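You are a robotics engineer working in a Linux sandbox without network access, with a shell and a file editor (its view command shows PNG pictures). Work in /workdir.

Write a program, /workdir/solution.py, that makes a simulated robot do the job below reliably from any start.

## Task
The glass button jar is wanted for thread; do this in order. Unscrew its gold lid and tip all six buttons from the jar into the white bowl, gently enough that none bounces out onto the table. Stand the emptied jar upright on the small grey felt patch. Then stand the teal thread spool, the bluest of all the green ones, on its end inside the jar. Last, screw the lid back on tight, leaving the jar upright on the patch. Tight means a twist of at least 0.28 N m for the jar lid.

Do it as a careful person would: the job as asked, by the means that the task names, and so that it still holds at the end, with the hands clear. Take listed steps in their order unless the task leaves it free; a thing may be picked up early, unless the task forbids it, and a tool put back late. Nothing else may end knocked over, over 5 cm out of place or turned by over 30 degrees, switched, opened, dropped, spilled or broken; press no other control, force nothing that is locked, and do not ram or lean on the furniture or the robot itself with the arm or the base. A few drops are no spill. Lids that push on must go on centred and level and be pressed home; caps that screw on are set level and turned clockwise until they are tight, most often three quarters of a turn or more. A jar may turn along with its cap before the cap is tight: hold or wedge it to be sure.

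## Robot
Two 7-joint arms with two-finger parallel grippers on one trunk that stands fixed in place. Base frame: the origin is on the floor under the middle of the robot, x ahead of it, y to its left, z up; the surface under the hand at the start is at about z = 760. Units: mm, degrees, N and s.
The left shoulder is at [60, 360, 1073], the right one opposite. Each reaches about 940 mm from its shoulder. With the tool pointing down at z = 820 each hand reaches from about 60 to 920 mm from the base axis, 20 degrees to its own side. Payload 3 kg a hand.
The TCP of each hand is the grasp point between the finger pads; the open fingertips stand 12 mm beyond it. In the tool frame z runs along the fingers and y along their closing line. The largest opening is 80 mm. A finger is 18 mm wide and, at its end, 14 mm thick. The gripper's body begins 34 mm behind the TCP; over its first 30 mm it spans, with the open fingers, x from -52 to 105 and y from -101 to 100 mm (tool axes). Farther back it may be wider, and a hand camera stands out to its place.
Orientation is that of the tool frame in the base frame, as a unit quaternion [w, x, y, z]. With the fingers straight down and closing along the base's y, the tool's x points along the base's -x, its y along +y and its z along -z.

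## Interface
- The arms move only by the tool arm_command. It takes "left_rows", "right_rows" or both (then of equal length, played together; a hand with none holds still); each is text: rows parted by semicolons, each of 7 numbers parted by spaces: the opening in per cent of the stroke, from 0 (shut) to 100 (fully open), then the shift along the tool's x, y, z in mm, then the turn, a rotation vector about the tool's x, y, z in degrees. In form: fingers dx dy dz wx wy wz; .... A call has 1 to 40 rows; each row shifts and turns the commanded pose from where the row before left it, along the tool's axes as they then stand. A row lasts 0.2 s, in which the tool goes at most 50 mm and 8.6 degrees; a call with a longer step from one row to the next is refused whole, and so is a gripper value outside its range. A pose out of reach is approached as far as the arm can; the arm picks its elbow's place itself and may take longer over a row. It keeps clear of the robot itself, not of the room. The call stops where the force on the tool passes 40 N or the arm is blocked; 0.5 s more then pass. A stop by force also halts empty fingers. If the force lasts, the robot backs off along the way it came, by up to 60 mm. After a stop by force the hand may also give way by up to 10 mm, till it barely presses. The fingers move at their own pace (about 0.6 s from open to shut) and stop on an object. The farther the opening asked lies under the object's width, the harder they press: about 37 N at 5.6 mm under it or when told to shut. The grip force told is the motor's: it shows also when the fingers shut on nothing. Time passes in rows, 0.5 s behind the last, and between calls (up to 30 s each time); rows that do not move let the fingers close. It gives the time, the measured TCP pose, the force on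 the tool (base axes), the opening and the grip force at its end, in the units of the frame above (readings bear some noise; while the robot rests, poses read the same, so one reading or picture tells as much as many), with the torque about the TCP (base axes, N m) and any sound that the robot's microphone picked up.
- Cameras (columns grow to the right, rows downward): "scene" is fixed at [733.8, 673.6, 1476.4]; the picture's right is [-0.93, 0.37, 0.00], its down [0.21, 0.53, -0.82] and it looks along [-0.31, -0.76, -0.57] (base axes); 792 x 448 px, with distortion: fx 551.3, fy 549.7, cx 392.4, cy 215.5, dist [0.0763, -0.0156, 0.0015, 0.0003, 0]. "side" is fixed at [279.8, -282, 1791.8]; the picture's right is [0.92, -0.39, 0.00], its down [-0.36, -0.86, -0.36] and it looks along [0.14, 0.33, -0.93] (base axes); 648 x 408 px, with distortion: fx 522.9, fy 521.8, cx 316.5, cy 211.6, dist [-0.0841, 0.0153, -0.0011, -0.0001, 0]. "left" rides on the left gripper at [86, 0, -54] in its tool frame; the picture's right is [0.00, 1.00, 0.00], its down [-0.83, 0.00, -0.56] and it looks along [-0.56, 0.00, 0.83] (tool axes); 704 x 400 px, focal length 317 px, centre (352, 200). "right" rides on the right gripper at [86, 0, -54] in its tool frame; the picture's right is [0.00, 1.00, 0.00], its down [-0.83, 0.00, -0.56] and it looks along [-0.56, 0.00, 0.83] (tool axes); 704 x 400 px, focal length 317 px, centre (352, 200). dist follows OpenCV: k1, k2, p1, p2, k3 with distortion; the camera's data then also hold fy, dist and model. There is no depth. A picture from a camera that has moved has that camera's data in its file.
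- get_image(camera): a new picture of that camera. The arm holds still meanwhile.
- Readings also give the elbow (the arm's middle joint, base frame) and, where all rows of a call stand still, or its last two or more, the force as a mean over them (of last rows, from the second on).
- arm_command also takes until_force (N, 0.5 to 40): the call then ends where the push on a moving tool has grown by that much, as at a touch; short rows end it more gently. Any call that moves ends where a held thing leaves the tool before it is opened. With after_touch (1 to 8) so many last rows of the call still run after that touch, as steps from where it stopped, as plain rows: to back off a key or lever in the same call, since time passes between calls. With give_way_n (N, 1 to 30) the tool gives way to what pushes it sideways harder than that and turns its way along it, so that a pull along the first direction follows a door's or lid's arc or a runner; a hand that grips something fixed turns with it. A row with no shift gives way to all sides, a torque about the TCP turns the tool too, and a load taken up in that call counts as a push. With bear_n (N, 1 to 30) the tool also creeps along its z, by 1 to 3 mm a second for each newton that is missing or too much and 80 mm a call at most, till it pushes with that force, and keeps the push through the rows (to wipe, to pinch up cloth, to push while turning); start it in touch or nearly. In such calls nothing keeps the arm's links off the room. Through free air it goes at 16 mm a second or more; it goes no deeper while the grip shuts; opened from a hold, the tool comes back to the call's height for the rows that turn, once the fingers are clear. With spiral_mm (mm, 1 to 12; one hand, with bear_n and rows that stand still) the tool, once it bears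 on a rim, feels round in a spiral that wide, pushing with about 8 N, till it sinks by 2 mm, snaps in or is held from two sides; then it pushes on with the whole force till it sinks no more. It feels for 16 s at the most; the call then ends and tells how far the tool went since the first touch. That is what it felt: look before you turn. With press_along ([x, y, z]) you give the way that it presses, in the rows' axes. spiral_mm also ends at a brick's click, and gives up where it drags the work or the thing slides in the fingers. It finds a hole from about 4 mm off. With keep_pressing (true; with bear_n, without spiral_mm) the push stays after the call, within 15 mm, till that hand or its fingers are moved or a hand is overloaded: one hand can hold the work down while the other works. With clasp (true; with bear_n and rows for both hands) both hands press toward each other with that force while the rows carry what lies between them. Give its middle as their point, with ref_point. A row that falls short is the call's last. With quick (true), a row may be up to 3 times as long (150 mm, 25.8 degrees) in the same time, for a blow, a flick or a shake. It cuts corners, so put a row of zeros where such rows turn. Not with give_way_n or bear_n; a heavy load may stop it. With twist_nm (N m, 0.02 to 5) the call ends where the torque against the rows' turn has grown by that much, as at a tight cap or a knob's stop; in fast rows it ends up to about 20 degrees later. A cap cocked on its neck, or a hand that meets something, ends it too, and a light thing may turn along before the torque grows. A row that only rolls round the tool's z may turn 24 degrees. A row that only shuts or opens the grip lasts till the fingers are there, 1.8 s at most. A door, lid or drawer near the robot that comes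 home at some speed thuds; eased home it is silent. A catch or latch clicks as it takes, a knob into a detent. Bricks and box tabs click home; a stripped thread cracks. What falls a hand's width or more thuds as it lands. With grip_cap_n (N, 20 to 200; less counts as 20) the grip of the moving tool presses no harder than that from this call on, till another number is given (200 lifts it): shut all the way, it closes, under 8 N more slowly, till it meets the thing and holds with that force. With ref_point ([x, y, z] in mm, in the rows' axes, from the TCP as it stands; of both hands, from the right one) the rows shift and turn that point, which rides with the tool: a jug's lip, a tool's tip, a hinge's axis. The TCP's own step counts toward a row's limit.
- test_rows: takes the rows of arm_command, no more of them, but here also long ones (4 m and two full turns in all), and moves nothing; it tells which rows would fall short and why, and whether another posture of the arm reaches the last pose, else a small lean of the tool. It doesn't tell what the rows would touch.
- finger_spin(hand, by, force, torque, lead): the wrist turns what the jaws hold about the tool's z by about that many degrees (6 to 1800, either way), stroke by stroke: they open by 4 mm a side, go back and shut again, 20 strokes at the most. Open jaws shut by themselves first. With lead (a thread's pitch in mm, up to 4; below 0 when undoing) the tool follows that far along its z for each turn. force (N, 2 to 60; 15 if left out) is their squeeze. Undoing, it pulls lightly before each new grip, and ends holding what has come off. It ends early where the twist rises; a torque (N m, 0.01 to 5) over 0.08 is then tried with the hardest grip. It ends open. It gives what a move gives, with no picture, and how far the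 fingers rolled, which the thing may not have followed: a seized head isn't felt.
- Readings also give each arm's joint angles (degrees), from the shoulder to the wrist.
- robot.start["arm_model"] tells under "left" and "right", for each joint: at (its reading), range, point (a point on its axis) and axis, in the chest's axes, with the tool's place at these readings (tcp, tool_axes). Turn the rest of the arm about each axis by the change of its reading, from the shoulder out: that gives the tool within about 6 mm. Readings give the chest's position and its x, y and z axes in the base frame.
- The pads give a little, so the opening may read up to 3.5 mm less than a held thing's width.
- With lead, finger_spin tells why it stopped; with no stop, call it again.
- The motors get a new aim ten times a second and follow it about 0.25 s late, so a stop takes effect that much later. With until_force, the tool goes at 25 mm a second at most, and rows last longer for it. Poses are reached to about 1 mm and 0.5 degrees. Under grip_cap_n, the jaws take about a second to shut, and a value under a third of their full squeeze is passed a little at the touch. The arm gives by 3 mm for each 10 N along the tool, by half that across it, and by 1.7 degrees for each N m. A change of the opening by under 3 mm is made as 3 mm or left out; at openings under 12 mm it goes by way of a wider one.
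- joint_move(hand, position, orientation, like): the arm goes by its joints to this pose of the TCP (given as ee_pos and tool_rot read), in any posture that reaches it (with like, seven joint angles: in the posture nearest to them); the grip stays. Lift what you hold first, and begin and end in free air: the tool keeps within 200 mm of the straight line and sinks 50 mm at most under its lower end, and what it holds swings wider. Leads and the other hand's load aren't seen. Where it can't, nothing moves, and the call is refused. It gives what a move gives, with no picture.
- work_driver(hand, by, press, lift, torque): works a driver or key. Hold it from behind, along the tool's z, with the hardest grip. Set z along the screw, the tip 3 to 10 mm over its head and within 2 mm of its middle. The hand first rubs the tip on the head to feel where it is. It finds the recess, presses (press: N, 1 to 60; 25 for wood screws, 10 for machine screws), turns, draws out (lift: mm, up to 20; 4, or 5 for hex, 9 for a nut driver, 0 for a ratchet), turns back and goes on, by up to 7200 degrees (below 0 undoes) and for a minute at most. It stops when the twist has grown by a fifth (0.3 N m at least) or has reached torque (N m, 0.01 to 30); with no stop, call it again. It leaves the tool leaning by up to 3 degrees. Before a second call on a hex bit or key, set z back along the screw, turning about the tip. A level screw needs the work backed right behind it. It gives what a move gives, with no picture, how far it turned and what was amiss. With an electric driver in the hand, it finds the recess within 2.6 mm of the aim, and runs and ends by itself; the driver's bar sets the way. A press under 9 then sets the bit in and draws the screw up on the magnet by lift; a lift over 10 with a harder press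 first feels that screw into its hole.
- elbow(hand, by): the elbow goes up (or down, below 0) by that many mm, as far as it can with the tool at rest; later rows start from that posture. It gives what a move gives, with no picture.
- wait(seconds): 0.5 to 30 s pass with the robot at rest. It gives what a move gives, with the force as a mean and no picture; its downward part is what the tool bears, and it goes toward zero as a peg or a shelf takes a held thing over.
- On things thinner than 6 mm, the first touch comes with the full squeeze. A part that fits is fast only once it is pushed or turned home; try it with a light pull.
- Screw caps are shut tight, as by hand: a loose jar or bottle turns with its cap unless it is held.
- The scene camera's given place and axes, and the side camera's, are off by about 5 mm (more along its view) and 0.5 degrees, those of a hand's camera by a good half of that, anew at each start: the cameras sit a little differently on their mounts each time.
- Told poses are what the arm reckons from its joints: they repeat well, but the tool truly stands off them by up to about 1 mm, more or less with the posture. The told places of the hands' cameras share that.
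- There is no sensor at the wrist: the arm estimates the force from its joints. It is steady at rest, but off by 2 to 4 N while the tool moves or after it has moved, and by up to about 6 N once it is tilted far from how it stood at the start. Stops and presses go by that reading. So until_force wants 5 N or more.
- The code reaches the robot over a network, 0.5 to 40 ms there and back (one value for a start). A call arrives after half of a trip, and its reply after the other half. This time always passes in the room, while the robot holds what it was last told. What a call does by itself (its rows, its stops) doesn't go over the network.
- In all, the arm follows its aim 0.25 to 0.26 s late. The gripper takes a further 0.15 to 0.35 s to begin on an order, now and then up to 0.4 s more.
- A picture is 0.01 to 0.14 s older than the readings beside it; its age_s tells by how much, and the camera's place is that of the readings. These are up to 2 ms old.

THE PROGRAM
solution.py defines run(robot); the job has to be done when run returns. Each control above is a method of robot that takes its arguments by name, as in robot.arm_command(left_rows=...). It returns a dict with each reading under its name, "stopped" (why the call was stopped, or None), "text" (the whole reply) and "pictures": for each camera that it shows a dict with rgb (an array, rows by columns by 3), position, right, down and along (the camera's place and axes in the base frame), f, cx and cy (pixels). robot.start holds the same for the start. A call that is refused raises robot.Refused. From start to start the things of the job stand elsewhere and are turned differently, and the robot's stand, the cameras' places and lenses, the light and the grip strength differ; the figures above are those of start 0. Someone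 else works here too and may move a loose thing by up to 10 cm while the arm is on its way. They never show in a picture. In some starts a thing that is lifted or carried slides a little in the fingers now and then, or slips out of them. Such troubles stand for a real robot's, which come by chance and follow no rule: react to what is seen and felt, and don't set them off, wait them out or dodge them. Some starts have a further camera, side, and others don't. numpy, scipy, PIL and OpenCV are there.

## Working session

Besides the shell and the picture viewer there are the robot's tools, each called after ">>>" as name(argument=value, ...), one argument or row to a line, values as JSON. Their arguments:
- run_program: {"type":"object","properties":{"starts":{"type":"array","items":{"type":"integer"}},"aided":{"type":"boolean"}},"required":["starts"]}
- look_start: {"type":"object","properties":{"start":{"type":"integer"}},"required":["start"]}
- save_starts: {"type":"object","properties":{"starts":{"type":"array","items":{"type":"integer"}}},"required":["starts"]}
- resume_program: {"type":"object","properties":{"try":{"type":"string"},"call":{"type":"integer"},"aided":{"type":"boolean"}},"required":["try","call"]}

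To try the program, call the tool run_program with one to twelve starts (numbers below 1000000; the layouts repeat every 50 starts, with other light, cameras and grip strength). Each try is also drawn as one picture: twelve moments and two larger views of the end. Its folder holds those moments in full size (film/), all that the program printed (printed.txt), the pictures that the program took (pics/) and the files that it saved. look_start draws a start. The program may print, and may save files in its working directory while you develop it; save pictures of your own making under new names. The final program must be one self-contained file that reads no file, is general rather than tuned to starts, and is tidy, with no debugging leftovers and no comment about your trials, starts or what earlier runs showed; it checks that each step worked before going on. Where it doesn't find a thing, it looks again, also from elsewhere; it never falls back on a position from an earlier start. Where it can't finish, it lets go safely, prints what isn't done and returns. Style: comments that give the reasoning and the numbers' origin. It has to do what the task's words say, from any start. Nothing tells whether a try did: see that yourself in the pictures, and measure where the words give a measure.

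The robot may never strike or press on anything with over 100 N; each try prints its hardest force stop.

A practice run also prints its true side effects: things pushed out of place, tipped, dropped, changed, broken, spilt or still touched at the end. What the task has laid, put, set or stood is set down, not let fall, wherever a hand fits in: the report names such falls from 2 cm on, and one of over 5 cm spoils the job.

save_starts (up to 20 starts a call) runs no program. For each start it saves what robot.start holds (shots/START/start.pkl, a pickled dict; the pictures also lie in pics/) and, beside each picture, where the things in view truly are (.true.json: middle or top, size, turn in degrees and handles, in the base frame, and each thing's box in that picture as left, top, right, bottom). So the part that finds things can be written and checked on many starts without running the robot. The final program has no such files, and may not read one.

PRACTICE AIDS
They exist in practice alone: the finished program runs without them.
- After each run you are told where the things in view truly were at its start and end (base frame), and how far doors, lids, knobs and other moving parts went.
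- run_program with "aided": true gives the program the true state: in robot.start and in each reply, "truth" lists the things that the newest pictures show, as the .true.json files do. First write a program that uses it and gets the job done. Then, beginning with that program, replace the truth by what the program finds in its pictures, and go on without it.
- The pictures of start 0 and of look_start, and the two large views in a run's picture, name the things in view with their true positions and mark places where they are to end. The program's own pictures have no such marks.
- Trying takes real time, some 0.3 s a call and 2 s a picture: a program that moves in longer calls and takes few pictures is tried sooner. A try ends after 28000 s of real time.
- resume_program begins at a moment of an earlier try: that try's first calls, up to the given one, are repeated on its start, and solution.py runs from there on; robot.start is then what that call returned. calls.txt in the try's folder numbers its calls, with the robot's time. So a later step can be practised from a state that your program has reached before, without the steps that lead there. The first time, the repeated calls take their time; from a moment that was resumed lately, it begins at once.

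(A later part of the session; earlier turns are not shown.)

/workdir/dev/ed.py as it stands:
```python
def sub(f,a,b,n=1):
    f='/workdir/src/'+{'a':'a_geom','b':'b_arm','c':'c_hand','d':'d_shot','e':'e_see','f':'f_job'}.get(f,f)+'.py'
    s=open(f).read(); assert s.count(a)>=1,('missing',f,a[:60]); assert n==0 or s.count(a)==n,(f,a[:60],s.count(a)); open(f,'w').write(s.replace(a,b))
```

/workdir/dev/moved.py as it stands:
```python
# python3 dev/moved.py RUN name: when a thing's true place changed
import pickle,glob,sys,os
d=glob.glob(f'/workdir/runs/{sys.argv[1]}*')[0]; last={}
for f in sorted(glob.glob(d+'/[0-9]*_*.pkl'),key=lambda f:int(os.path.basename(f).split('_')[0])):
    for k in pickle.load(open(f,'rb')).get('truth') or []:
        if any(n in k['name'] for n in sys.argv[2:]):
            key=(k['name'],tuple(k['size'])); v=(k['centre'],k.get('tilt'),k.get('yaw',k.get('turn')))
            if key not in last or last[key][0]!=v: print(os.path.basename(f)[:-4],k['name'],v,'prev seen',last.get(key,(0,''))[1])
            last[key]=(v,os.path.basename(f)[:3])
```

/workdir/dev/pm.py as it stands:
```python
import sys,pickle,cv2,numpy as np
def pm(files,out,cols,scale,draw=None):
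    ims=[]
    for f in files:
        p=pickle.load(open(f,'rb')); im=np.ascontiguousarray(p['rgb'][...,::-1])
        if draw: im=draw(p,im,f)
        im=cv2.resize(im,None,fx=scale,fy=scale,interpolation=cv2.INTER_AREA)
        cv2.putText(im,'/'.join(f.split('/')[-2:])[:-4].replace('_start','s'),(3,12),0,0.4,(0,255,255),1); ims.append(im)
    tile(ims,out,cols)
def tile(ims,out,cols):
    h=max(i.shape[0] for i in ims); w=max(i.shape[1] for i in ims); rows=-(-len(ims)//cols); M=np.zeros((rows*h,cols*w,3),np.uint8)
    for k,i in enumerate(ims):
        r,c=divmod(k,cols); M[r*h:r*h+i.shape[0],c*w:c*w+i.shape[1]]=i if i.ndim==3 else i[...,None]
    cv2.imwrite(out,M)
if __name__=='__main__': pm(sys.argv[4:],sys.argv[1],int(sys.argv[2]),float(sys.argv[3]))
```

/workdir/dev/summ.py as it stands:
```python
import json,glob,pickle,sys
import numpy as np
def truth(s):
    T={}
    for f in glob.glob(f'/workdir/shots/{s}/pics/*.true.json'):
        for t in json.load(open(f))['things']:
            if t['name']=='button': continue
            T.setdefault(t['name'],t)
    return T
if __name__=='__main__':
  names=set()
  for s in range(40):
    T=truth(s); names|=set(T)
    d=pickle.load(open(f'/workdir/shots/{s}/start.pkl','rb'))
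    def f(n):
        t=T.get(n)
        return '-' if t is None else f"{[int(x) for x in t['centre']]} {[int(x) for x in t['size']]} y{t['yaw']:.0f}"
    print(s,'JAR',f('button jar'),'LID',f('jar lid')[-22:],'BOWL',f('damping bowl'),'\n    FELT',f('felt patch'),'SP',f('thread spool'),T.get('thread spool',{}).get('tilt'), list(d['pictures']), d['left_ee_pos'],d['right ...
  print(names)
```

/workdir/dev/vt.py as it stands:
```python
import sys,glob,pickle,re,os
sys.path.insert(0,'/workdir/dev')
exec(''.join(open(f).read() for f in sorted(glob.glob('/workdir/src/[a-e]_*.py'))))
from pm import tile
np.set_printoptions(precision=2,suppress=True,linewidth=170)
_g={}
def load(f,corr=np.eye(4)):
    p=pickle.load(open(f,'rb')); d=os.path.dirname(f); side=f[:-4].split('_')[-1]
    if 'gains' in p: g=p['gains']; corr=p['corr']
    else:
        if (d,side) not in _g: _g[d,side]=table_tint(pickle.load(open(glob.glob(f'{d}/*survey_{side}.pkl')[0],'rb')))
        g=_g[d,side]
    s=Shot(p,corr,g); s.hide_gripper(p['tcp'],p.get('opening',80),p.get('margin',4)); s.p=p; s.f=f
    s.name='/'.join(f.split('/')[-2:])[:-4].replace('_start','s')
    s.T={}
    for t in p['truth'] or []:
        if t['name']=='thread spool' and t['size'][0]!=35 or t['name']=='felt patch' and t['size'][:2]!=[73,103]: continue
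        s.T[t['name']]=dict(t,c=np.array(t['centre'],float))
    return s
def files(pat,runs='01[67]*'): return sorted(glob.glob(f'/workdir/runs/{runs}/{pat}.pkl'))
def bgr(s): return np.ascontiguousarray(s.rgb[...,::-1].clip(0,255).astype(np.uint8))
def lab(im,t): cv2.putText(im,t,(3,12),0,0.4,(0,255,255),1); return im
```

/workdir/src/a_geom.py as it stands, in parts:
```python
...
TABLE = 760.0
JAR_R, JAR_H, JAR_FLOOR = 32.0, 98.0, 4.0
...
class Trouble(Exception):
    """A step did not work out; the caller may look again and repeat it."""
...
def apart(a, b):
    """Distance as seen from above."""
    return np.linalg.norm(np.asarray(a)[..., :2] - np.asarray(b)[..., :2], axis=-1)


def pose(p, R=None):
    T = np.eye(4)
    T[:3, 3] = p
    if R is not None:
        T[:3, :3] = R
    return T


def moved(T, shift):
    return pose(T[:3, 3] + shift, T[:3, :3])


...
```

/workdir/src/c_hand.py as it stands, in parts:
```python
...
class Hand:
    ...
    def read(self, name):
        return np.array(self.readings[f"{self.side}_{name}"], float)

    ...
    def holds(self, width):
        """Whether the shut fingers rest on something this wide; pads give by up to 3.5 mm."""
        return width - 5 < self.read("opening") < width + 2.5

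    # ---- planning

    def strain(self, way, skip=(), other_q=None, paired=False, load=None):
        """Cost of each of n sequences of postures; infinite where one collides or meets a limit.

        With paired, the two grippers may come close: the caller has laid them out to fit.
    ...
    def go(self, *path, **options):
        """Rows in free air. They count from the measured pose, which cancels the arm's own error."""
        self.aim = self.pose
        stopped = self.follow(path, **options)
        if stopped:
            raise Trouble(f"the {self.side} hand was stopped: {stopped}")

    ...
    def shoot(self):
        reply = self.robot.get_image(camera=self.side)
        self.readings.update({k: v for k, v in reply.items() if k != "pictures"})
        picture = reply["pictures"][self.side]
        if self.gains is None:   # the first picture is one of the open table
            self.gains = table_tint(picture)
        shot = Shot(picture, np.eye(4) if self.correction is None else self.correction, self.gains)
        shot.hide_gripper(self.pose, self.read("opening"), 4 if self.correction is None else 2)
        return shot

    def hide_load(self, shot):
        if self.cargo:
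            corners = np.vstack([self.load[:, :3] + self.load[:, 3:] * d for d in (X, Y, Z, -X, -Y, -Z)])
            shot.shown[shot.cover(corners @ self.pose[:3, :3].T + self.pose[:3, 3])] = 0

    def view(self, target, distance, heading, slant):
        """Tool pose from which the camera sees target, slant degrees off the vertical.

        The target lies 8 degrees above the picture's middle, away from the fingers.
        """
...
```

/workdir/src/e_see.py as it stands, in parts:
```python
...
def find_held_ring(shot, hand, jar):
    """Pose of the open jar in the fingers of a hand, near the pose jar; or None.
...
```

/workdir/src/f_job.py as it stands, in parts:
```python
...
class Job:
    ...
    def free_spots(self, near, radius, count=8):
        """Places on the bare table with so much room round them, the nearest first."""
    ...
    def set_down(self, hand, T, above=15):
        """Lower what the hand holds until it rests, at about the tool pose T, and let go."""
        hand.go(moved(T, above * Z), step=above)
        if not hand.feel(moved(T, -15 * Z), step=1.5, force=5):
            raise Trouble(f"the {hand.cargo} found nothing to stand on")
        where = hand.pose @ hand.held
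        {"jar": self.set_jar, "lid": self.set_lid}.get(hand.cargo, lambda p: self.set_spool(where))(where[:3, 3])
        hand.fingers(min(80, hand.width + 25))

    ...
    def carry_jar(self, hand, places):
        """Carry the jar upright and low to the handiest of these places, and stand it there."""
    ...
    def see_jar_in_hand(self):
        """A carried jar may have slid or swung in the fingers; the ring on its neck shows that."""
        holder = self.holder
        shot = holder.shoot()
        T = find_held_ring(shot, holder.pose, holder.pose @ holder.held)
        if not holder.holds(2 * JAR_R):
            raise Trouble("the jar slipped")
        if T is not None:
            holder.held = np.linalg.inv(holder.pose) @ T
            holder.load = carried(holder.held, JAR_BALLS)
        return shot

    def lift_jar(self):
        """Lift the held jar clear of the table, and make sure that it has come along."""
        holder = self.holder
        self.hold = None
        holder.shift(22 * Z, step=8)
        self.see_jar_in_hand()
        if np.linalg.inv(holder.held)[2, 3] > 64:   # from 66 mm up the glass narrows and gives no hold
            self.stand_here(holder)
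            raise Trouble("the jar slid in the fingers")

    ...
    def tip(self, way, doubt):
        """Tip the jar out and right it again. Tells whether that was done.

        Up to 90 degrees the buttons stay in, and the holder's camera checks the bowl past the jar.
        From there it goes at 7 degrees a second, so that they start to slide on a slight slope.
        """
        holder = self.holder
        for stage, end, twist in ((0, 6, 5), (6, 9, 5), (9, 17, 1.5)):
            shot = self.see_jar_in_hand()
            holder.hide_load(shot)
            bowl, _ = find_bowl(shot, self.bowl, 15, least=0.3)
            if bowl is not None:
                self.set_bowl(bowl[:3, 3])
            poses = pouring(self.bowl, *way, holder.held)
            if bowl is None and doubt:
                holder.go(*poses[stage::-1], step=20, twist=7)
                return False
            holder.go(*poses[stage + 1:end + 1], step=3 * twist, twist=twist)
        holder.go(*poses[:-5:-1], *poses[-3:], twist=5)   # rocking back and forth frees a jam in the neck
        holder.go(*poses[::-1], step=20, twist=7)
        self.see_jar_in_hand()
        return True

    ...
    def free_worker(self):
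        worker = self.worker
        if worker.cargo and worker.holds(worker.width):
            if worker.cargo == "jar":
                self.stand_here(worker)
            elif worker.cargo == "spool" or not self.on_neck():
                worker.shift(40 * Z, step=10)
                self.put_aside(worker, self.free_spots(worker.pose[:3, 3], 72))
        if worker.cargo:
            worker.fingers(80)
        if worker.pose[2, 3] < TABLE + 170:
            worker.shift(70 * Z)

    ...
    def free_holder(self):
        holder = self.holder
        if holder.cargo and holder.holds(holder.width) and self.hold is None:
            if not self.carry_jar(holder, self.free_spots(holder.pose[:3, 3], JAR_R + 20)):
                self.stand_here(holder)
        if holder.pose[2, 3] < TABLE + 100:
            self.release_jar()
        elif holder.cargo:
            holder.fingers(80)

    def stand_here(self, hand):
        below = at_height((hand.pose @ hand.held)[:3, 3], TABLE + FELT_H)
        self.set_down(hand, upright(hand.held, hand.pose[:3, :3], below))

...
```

```bash
cd /workdir && python3 - <<'P'
exec(open('dev/ed.py').read())
sub('c','''        return width - 5 < self.read("opening") < width + 2.5
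''','''        return width - 5 < self.read("opening") < width + 2.5

    @property
    def loaded(self):
        """Whether the cargo is still between the fingers, if only by its neck or its edge."""
        return self.cargo is not None and self.read("opening") > self.width / 2
''')
sub('f','''        if not holder.holds(2 * JAR_R):
            raise Trouble("the jar slipped")
''','''        if not holder.loaded:
            raise Trouble("the jar slipped out")
''')
sub('f','''        return shot

    def lift_jar(self):''','''        return shot

    def jar_is_firm(self):
        """Whether the pads are on the straight glass, which ends 66 mm up, and reach as far as its axis.

        Anywhere else their squeeze drives the jar further out of them.
        """
        tcp = np.linalg.inv(self.holder.held)[:3, 3]
        return tcp[2] < 64 and apart(tcp, (0, 0)) < 12.5

    def lift_jar(self):''')
sub('f','''        if np.linalg.inv(holder.held)[2, 3] > 64:   # from 66 mm up the glass narrows and gives no hold
''','''        if not self.jar_is_firm():
''')
sub('f','''            if bowl is None and doubt:
                holder.go(*poses[stage::-1], step=20, twist=7)
                return False
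''','''            if not self.jar_is_firm() or (bowl is None and doubt):
                holder.go(*poses[stage::-1], step=20, twist=7)
                if not self.jar_is_firm():
                    raise Trouble("the jar slid in the fingers")
                return False
''')
sub('f','''        if worker.cargo and worker.holds(worker.width):
''','''        if worker.loaded:
''')
sub('f','''        if holder.cargo and holder.holds(holder.width) and self.hold is None:
            if not self.carry_jar(holder, self.free_spots(holder.pose[:3, 3], JAR_R + 20)):
                self.stand_here(holder)
        if holder.pose[2, 3] < TABLE + 100:
''','''        lifted = holder.loaded and self.hold is None
        if lifted and not self.carry_jar(holder, self.free_spots(holder.pose[:3, 3], JAR_R + 20)):
            self.stand_here(holder)
        if lifted or holder.pose[2, 3] < TABLE + 100:
''')
sub('f','''moved(T, -15 * Z), step=1.5, force=5)''','''moved(T, -15 * Z), step=1, force=5)''')
P
cat > /tmp/chk.py <<'P'
import pickle,glob,numpy as np
exec(open('/workdir/dev/vt.py').read())
E=[]
for f in sorted(glob.glob('/workdir/runs/06*/*_see_jar_in_hand_*.pkl')):
    d=pickle.load(open(f,'rb'))
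    j=[t for t in d.get('truth') or [] if t['name']=='button jar']
    if not j: continue
    s=load(f); s=s[0] if isinstance(s,tuple) else s
    H=np.array(d['tcp']); T=find_held_ring(s,H,H@d['held'])
    if T is None: E.append((np.nan,)*4); continue
    est=np.linalg.inv(H)@T; c=np.linalg.inv(H)@np.append(j[0]['centre'],1)
    e=est@(0,0,49,1)-c; tcp=np.linalg.inv(est)[:3,3]
    E.append((e[0],e[2],np.hypot(*tcp[:2]),tcp[2]))
    if E[-1][2]>12 or tcp[2]>62: print(f[14:36],np.round(E[-1],1))
E=np.array(E); print(len(E),np.isnan(E[:,0]).sum(),np.nanmean(E,0).round(1),np.nanstd(E,0).round(1))
P
grep -n "^def \|^exec\|^G" dev/vt.py; python3 /tmp/chk.py 2>&1 | tail -40
```

```text
3:exec(''.join(open(f).read() for f in sorted(glob.glob('/workdir/src/[a-e]_*.py'))))
7:def load(f,corr=np.eye(4)):
20:def files(pat,runs='01[67]*'): return sorted(glob.glob(f'/workdir/runs/{runs}/{pat}.pkl'))
21:def bgr(s): return np.ascontiguousarray(s.rgb[...,::-1].clip(0,255).astype(np.uint8))
22:def lab(im,t): cv2.putText(im,t,(3,12),0,0.4,(0,255,255),1); return im
060_start121/126_see_j [ 1.   0.7 12.  51.8]
060_start121/135_see_j [ 1.2  0.8 12.2 51.9]
060_start125/119_see_j [ 0.7 -0.3  7.9 74.6]
061_start127/125_see_j [-0.1 -1.7  9.  76.8]
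061_start127/127_see_j [-2.5  1.   9.7 79.6]
061_start127/129_see_j [-1.3 -0.6  9.4 78. ]
061_start127/134_see_j [-2.5 -5.7  5.3 95.6]
061_start133/123_see_j [ 0.5 -0.9 10.8 74. ]
061_start133/125_see_j [ 1.  -1.1 10.3 73.4]
061_start133/127_see_j [ 1.  -1.  10.5 73.7]
061_start133/132_see_j [ 1.  -0.9 10.9 74.1]
061_start133/138_see_j [ 1.1 -0.6 11.7 74.2]
061_start135/134_see_j [ 1.2  0.9 14.4 47.1]
150 0 [ 1.  -0.6  8.  54. ] [1.  1.3 1.8 6.6]
```

```bash
cd /workdir && ./mk d && python3 dev/fake.py 3 27 33 2>&1 | tail -3
```

```text
2382 solution.py
3: t 491 cpu 6 calls 348 felt [ 0. -0.] tilt 170 fall 56 turn 9 | Done.
27: t 514 cpu 6 calls 361 felt [0. 0.] tilt 170 fall 57 turn 9 | Done.
33: t 487 cpu 7 calls 346 felt [ 0. -0.] tilt 170 fall 56 turn 9 | Done.
```

>>> run_program(
  starts=[127,133],
  aided=true,
)

```text
start 127: the program ran to its end; ended at 464 s after 334 calls; force stops 0; side effects: none; picture: runs/062_start127/film.png
truly, at the start (base frame, mm): button jar middle [489.0, 27.0, 809.0], turned -142.0 degrees; damping bowl middle [340.0, -347.0, 786.0], turned 149.0 degrees; button middle [478.0, 18.0, 766.0], turned -142.0 degrees; button middle [502.0, 22.0, 766.0], turned -102.0 degrees; button middle [491.0, 13.0, 769.0], turned -22.0 degrees; button middle [500.0, 35.0, 769.0], turned 18.0 degrees; button middle [476.0, 32.0, 769.0], turned 58.0 degrees; felt patch middle [326.0, 133.0, 761.0], turned 19.0 degrees; thread spool middle [758.0, 89.0, 778.0], turned 31.0 degrees; snap press lever middle [762.0, -260.0, 1070.0], turned to -0.0 degrees (shut 0.0, open 32.0); press ram middle [822.0, -260.0, 922.0], slid to -0.0 (shut 0.0, open 39.0); handwheel middle [705.0, 531.0, 975.0], turned to -0.0 degrees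 (shut 0.0, open 360.0); bobbin winder shaft middle [695.0, 590.0, 1039.0], turned to 0.0 degrees (shut 0.0, open 360.0); stitch length dial middle [644.0, 601.0, 978.0], turned to -20.0 degrees (shut -60.0, open 60.0); lint roller middle [619.0, 346.0, 785.0], turned 1.0 degrees; bobbin winder lever middle [687.0, 642.0, 1043.0], slid to 0.0 (shut 0.0, open 20.0)
truly, at the end (base frame, mm): button jar middle [327.0, 135.0, 812.0], turned -161.0 degrees; damping bowl middle [340.0, -347.0, 786.0], turned 149.0 degrees; button middle [340.0, -365.0, 769.0], turned -9.0 degrees; button middle [322.0, -354.0, 769.0], turned -170.0 degrees; button middle [354.0, -352.0, 772.0], turned 106.0 degrees; button middle [356.0, -341.0, 769.0], turned -84.0 degrees; button middle [349.0, -366.0, 775.0], turned -72.0 degrees; button middle [343.0, -330.0, 771.0], turned 123.0 degrees; felt patch middle [326.0, 134.0, 761.0], turned 19.0 degrees; thread spool middle [327.0, 134.0, 795.0], turned 169.0 degrees; stitch length dial middle [644.0, 601.0, 978.0], turned to -20.0 degrees (shut -60.0, open 60.0); bobbin winder shaft middle [695.0, 590.0, 1039.0], turned to 0.0 degrees (shut 0.0, open 360.0); bobbin winder lever middle [687.0, 642.0, 1043.0], slid to 0.0 (shut 0.0, open 20.0); stitch pattern dial middle [644.0, 601.0, 895.0], turned to -60.0 degrees (shut -60.0, open 60.0); handwheel middle [705.0, 531.0, 975.0], turned to -0.0 degrees (shut 0.0, open 360.0)
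truly, parts that move: snap press lever turns from 0 (shut) to 32 (open) degrees: -0 at the start, -0 to -0 on the way, -0 at the end; press ram slides from 0 (shut) to 39 (open) mm: -0 at the start, -0 to -0 on the way, -0 at the end; handwheel turns from 0 (shut) to 360 (open) degrees: -0 at the start, -0 to -0 on the way, -0 at the end; bobbin winder shaft turns from 0 (shut) to 360 (open) degrees: 0 at the start, 0 to 0 on the way, 0 at the end; stitch length dial turns from -60 (shut) to 60 (open) degrees: -20 at the start, -20 to -20 on the way, -20 at the end; bobbin winder lever slides from 0 (shut) to 20 (open) mm: 0 at the start, 0 to 0 on the way, 0 at the end; stitch pattern dial turns from -60 (shut) to 60 (open) degrees: -60 at the start, -60 to -60 on the way, -60 at the end; lint roller drum turns from 0 (shut) to 360 (open) degrees: 0 at the start, 0 to 0 on the way, 0 at the end
The lid is tightened to about 0.64 N m.
Done.

start 133: the program ran to its end; ended at 523 s after 364 calls; force stops 0; side effects: none; picture: runs/062_start133/film.png
truly, at the start (base frame, mm): button jar middle [417.0, 5.0, 809.0], turned -5.0 degrees; damping bowl middle [325.0, -238.0, 786.0], turned -80.0 degrees; button middle [425.0, 16.0, 769.0], turned 115.0 degrees; felt patch middle [308.0, 248.0, 761.0], turned 77.0 degrees; thread spool middle [708.0, 139.0, 778.0], turned 31.0 degrees; snap press lever middle [712.0, -210.0, 1070.0], turned to -0.0 degrees (shut 0.0, open 32.0); press ram middle [772.0, -210.0, 922.0], slid to -0.0 (shut 0.0, open 39.0); handwheel middle [655.0, 581.0, 975.0], turned to -0.0 degrees (shut 0.0, open 360.0); forest green thread spool middle [546.0, 295.0, 775.0], turned 33.0 degrees; moss green thread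 spool middle [518.0, 278.0, 775.0], turned 34.0 degrees; sticky tape roll middle [642.0, -283.0, 805.0], turned -8.0 degrees; forest green thread spool middle [578.0, 208.0, 775.0], turned 33.0 degrees; taped forest green thread spool middle [604.0, 226.0, 776.0], turned 33.0 degrees; lint roller middle [569.0, 396.0, 785.0], turned 1.0 degrees; forest green thread spool middle [551.0, 194.0, 775.0], turned 33.0 degrees; taped jade green thread spool middle [630.0, 242.0, 775.0], turned 33.0 degrees
truly, at the end (base frame, mm): button jar middle [308.0, 246.0, 812.0], turned -23.0 degrees; damping bowl middle [325.0, -238.0, 786.0], turned -80.0 degrees; button middle [316.0, -238.0, 771.0], turned -139.0 degrees; button middle [326.0, -210.0, 773.0], turned -75.0 degrees; button middle [336.0, -229.0, 769.0], turned -82.0 degrees; button middle [342.0, -233.0, 772.0], turned 59.0 degrees; button middle [336.0, -254.0, 771.0], turned 80.0 degrees; button middle [321.0, -252.0, 769.0], turned -5.0 degrees; felt patch middle [310.0, 246.0, 761.0], turned 77.0 degrees; thread spool middle [308.0, 247.0, 795.0], turned 172.0 degrees; stitch length dial middle [594.0, 651.0, 978.0], turned to -20.0 degrees (shut -60.0, open 60.0); jar lid middle [308.0, 246.0, 857.0], turned 149.0 degrees; handwheel middle [655.0, 581.0, 975.0], turned to -0.0 degrees (shut 0.0, open 360.0); stitch pattern dial middle [594.0, 651.0, 895.0], turned to -60.0 degrees (shut -60.0, open 60.0); linen square middle [504.0, -573.0, 773.0], its own corners [[370.0, -452.0, 773.0], [378.0, -689.0, 774.0], [621.0, -686.0, 773.0], [614.0, -449.0, 774.0]], 100% lying open; pressing mat middle [500.0, -570.0, 766.0], turned -89.0 degrees
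truly, parts that move: snap press lever turns from 0 (shut) to 32 (open) degrees: -0 at the start, -0 to -0 on the way, -0 at the end; press ram slides from 0 (shut) to 39 (open) mm: -0 at the start, -0 to -0 on the way, -0 at the end; handwheel turns from 0 (shut) to 360 (open) degrees: -0 at the start, -0 to -0 on the way, -0 at the end; stitch length dial turns from -60 (shut) to 60 (open) degrees: -20 at the start, -20 to -20 on the way, -20 at the end; lint roller drum turns from 0 (shut) to 360 (open) degrees: 0 at the start, 0 to 0 on the way, 0 at the end; iron heat dial turns from 0 (shut) to 270 (open) degrees: 0 at the start, 0 to 0 on the way, 0 at the end; stitch pattern dial turns from -60 (shut) to 60 (open) degrees: -60 at the start, -60 to -60 on the way, -60 at the end; power switch slides from 0 (shut) to 22 (open) mm: 0 at the start, 0 to 0 on the way, 0 at the end
While tipping the buttons into the bowl: the jar slid in the fingers
The lid is tightened to about 0.61 N m.
Done.
```

```bash
cd /workdir && N=$(grep -n "slid in the" runs/062_start133/log.txt | head -1 | cut -d: -f1); sed -n $((N-8)),$((N+22))p runs/062_start133/log.txt | cut -c1-170; python3 dev/moved.py runs/062_start133 "damping bowl" 2>&1 | tail -3
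```

```text
 124  177.9       shot 124_see_jar_in_hand_right.pkl
 124  177.9       fit_outline arr T[ 300.5 -120.8  872.7] z[ -6 -20  98] [6] 4 True arr -> (T[ 298.9 -122.3  867. ] z[ -3 -11  99],0.98)  
 124  177.9     <see_jar_in_hand -> .  
 124  177.9     find_bowl [ 321.6 -238.9  760. ] 15 -> (T[ 323.6 -238.4  760. ] z[  0   0 100],0.41)  
 124  177.9     jar_is_firm 
 124  177.9     <jar_is_firm -> False  
 125  178.9     jar_is_firm 
 125  178.9     <jar_is_firm -> False  
 125  178.9     !! tip the jar slid in the fingers
 125  178.9   !! pour the jar slid in the fingers
 125  178.9 let_go 
 125  178.9   free_worker 
 125  178.9   free_holder 
 125  178.9     carry_jar right [8]
 125  178.9       right.rank [768] True [768] -> [434]  
 127  181.4       see_jar_in_hand 
 128  181.4         shot 128_see_jar_in_hand_right.pkl
 128  181.4         fit_outline arr T[ 303.1 -115.9  856.3] z[ 4 13 99] [6] 4 True arr -> (T[ 304.1 -113.5  858.1] z[ 3 12 99],0.90)  
 128  181.4       <see_jar_in_hand -> .  
 128  181.4       set_down right T[309.8 -98.  855. ] z[-26 -95 -15]
 130  186.5         STOP arm_command stopped in row 18 (right hand): the force on the tool changed by as much as was asked; the commanded pose now lies on the row's line,
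 130  186.5         right.feel T[309.8 -98.  840. ] z[-26 -95 -15] -> True T[310.2 -98.2 854.6] z[-26 -95 -15] 
 131  187.6         right.fingers 80 -> None opening 79.5 
 131  187.6     <carry_jar -> True  
 131  187.6     release_jar 
 132  188.3       right.fingers 80 -> None opening 79.5 
 134  195.4   rest left
 134  195.4   rest right
 134  195.4     right.rank ((T[ 300. -500. 1150.] z[-40  14 -91])) -> ((0.70,0,[[-0.3 -0.6 -0.2  2.4 -0.1  1.8 -0. ]]))  
 136  199.8     right.try_travel [-0.3 -0.6 -0.2  2.4 -0.1  1.8 -0. ] T[ 300. -500. 1150.] z[-40  14 -91] -> True  
 136  199.8 pour 
    d=glob.glob(f'/workdir/runs/{sys.argv[1]}*')[0]; last={}
      ~~~~~~~~~~~~~~~~~~~~~~~~~~~~~~~~~~~~~~~~~~^^^
IndexError: list index out of range
```

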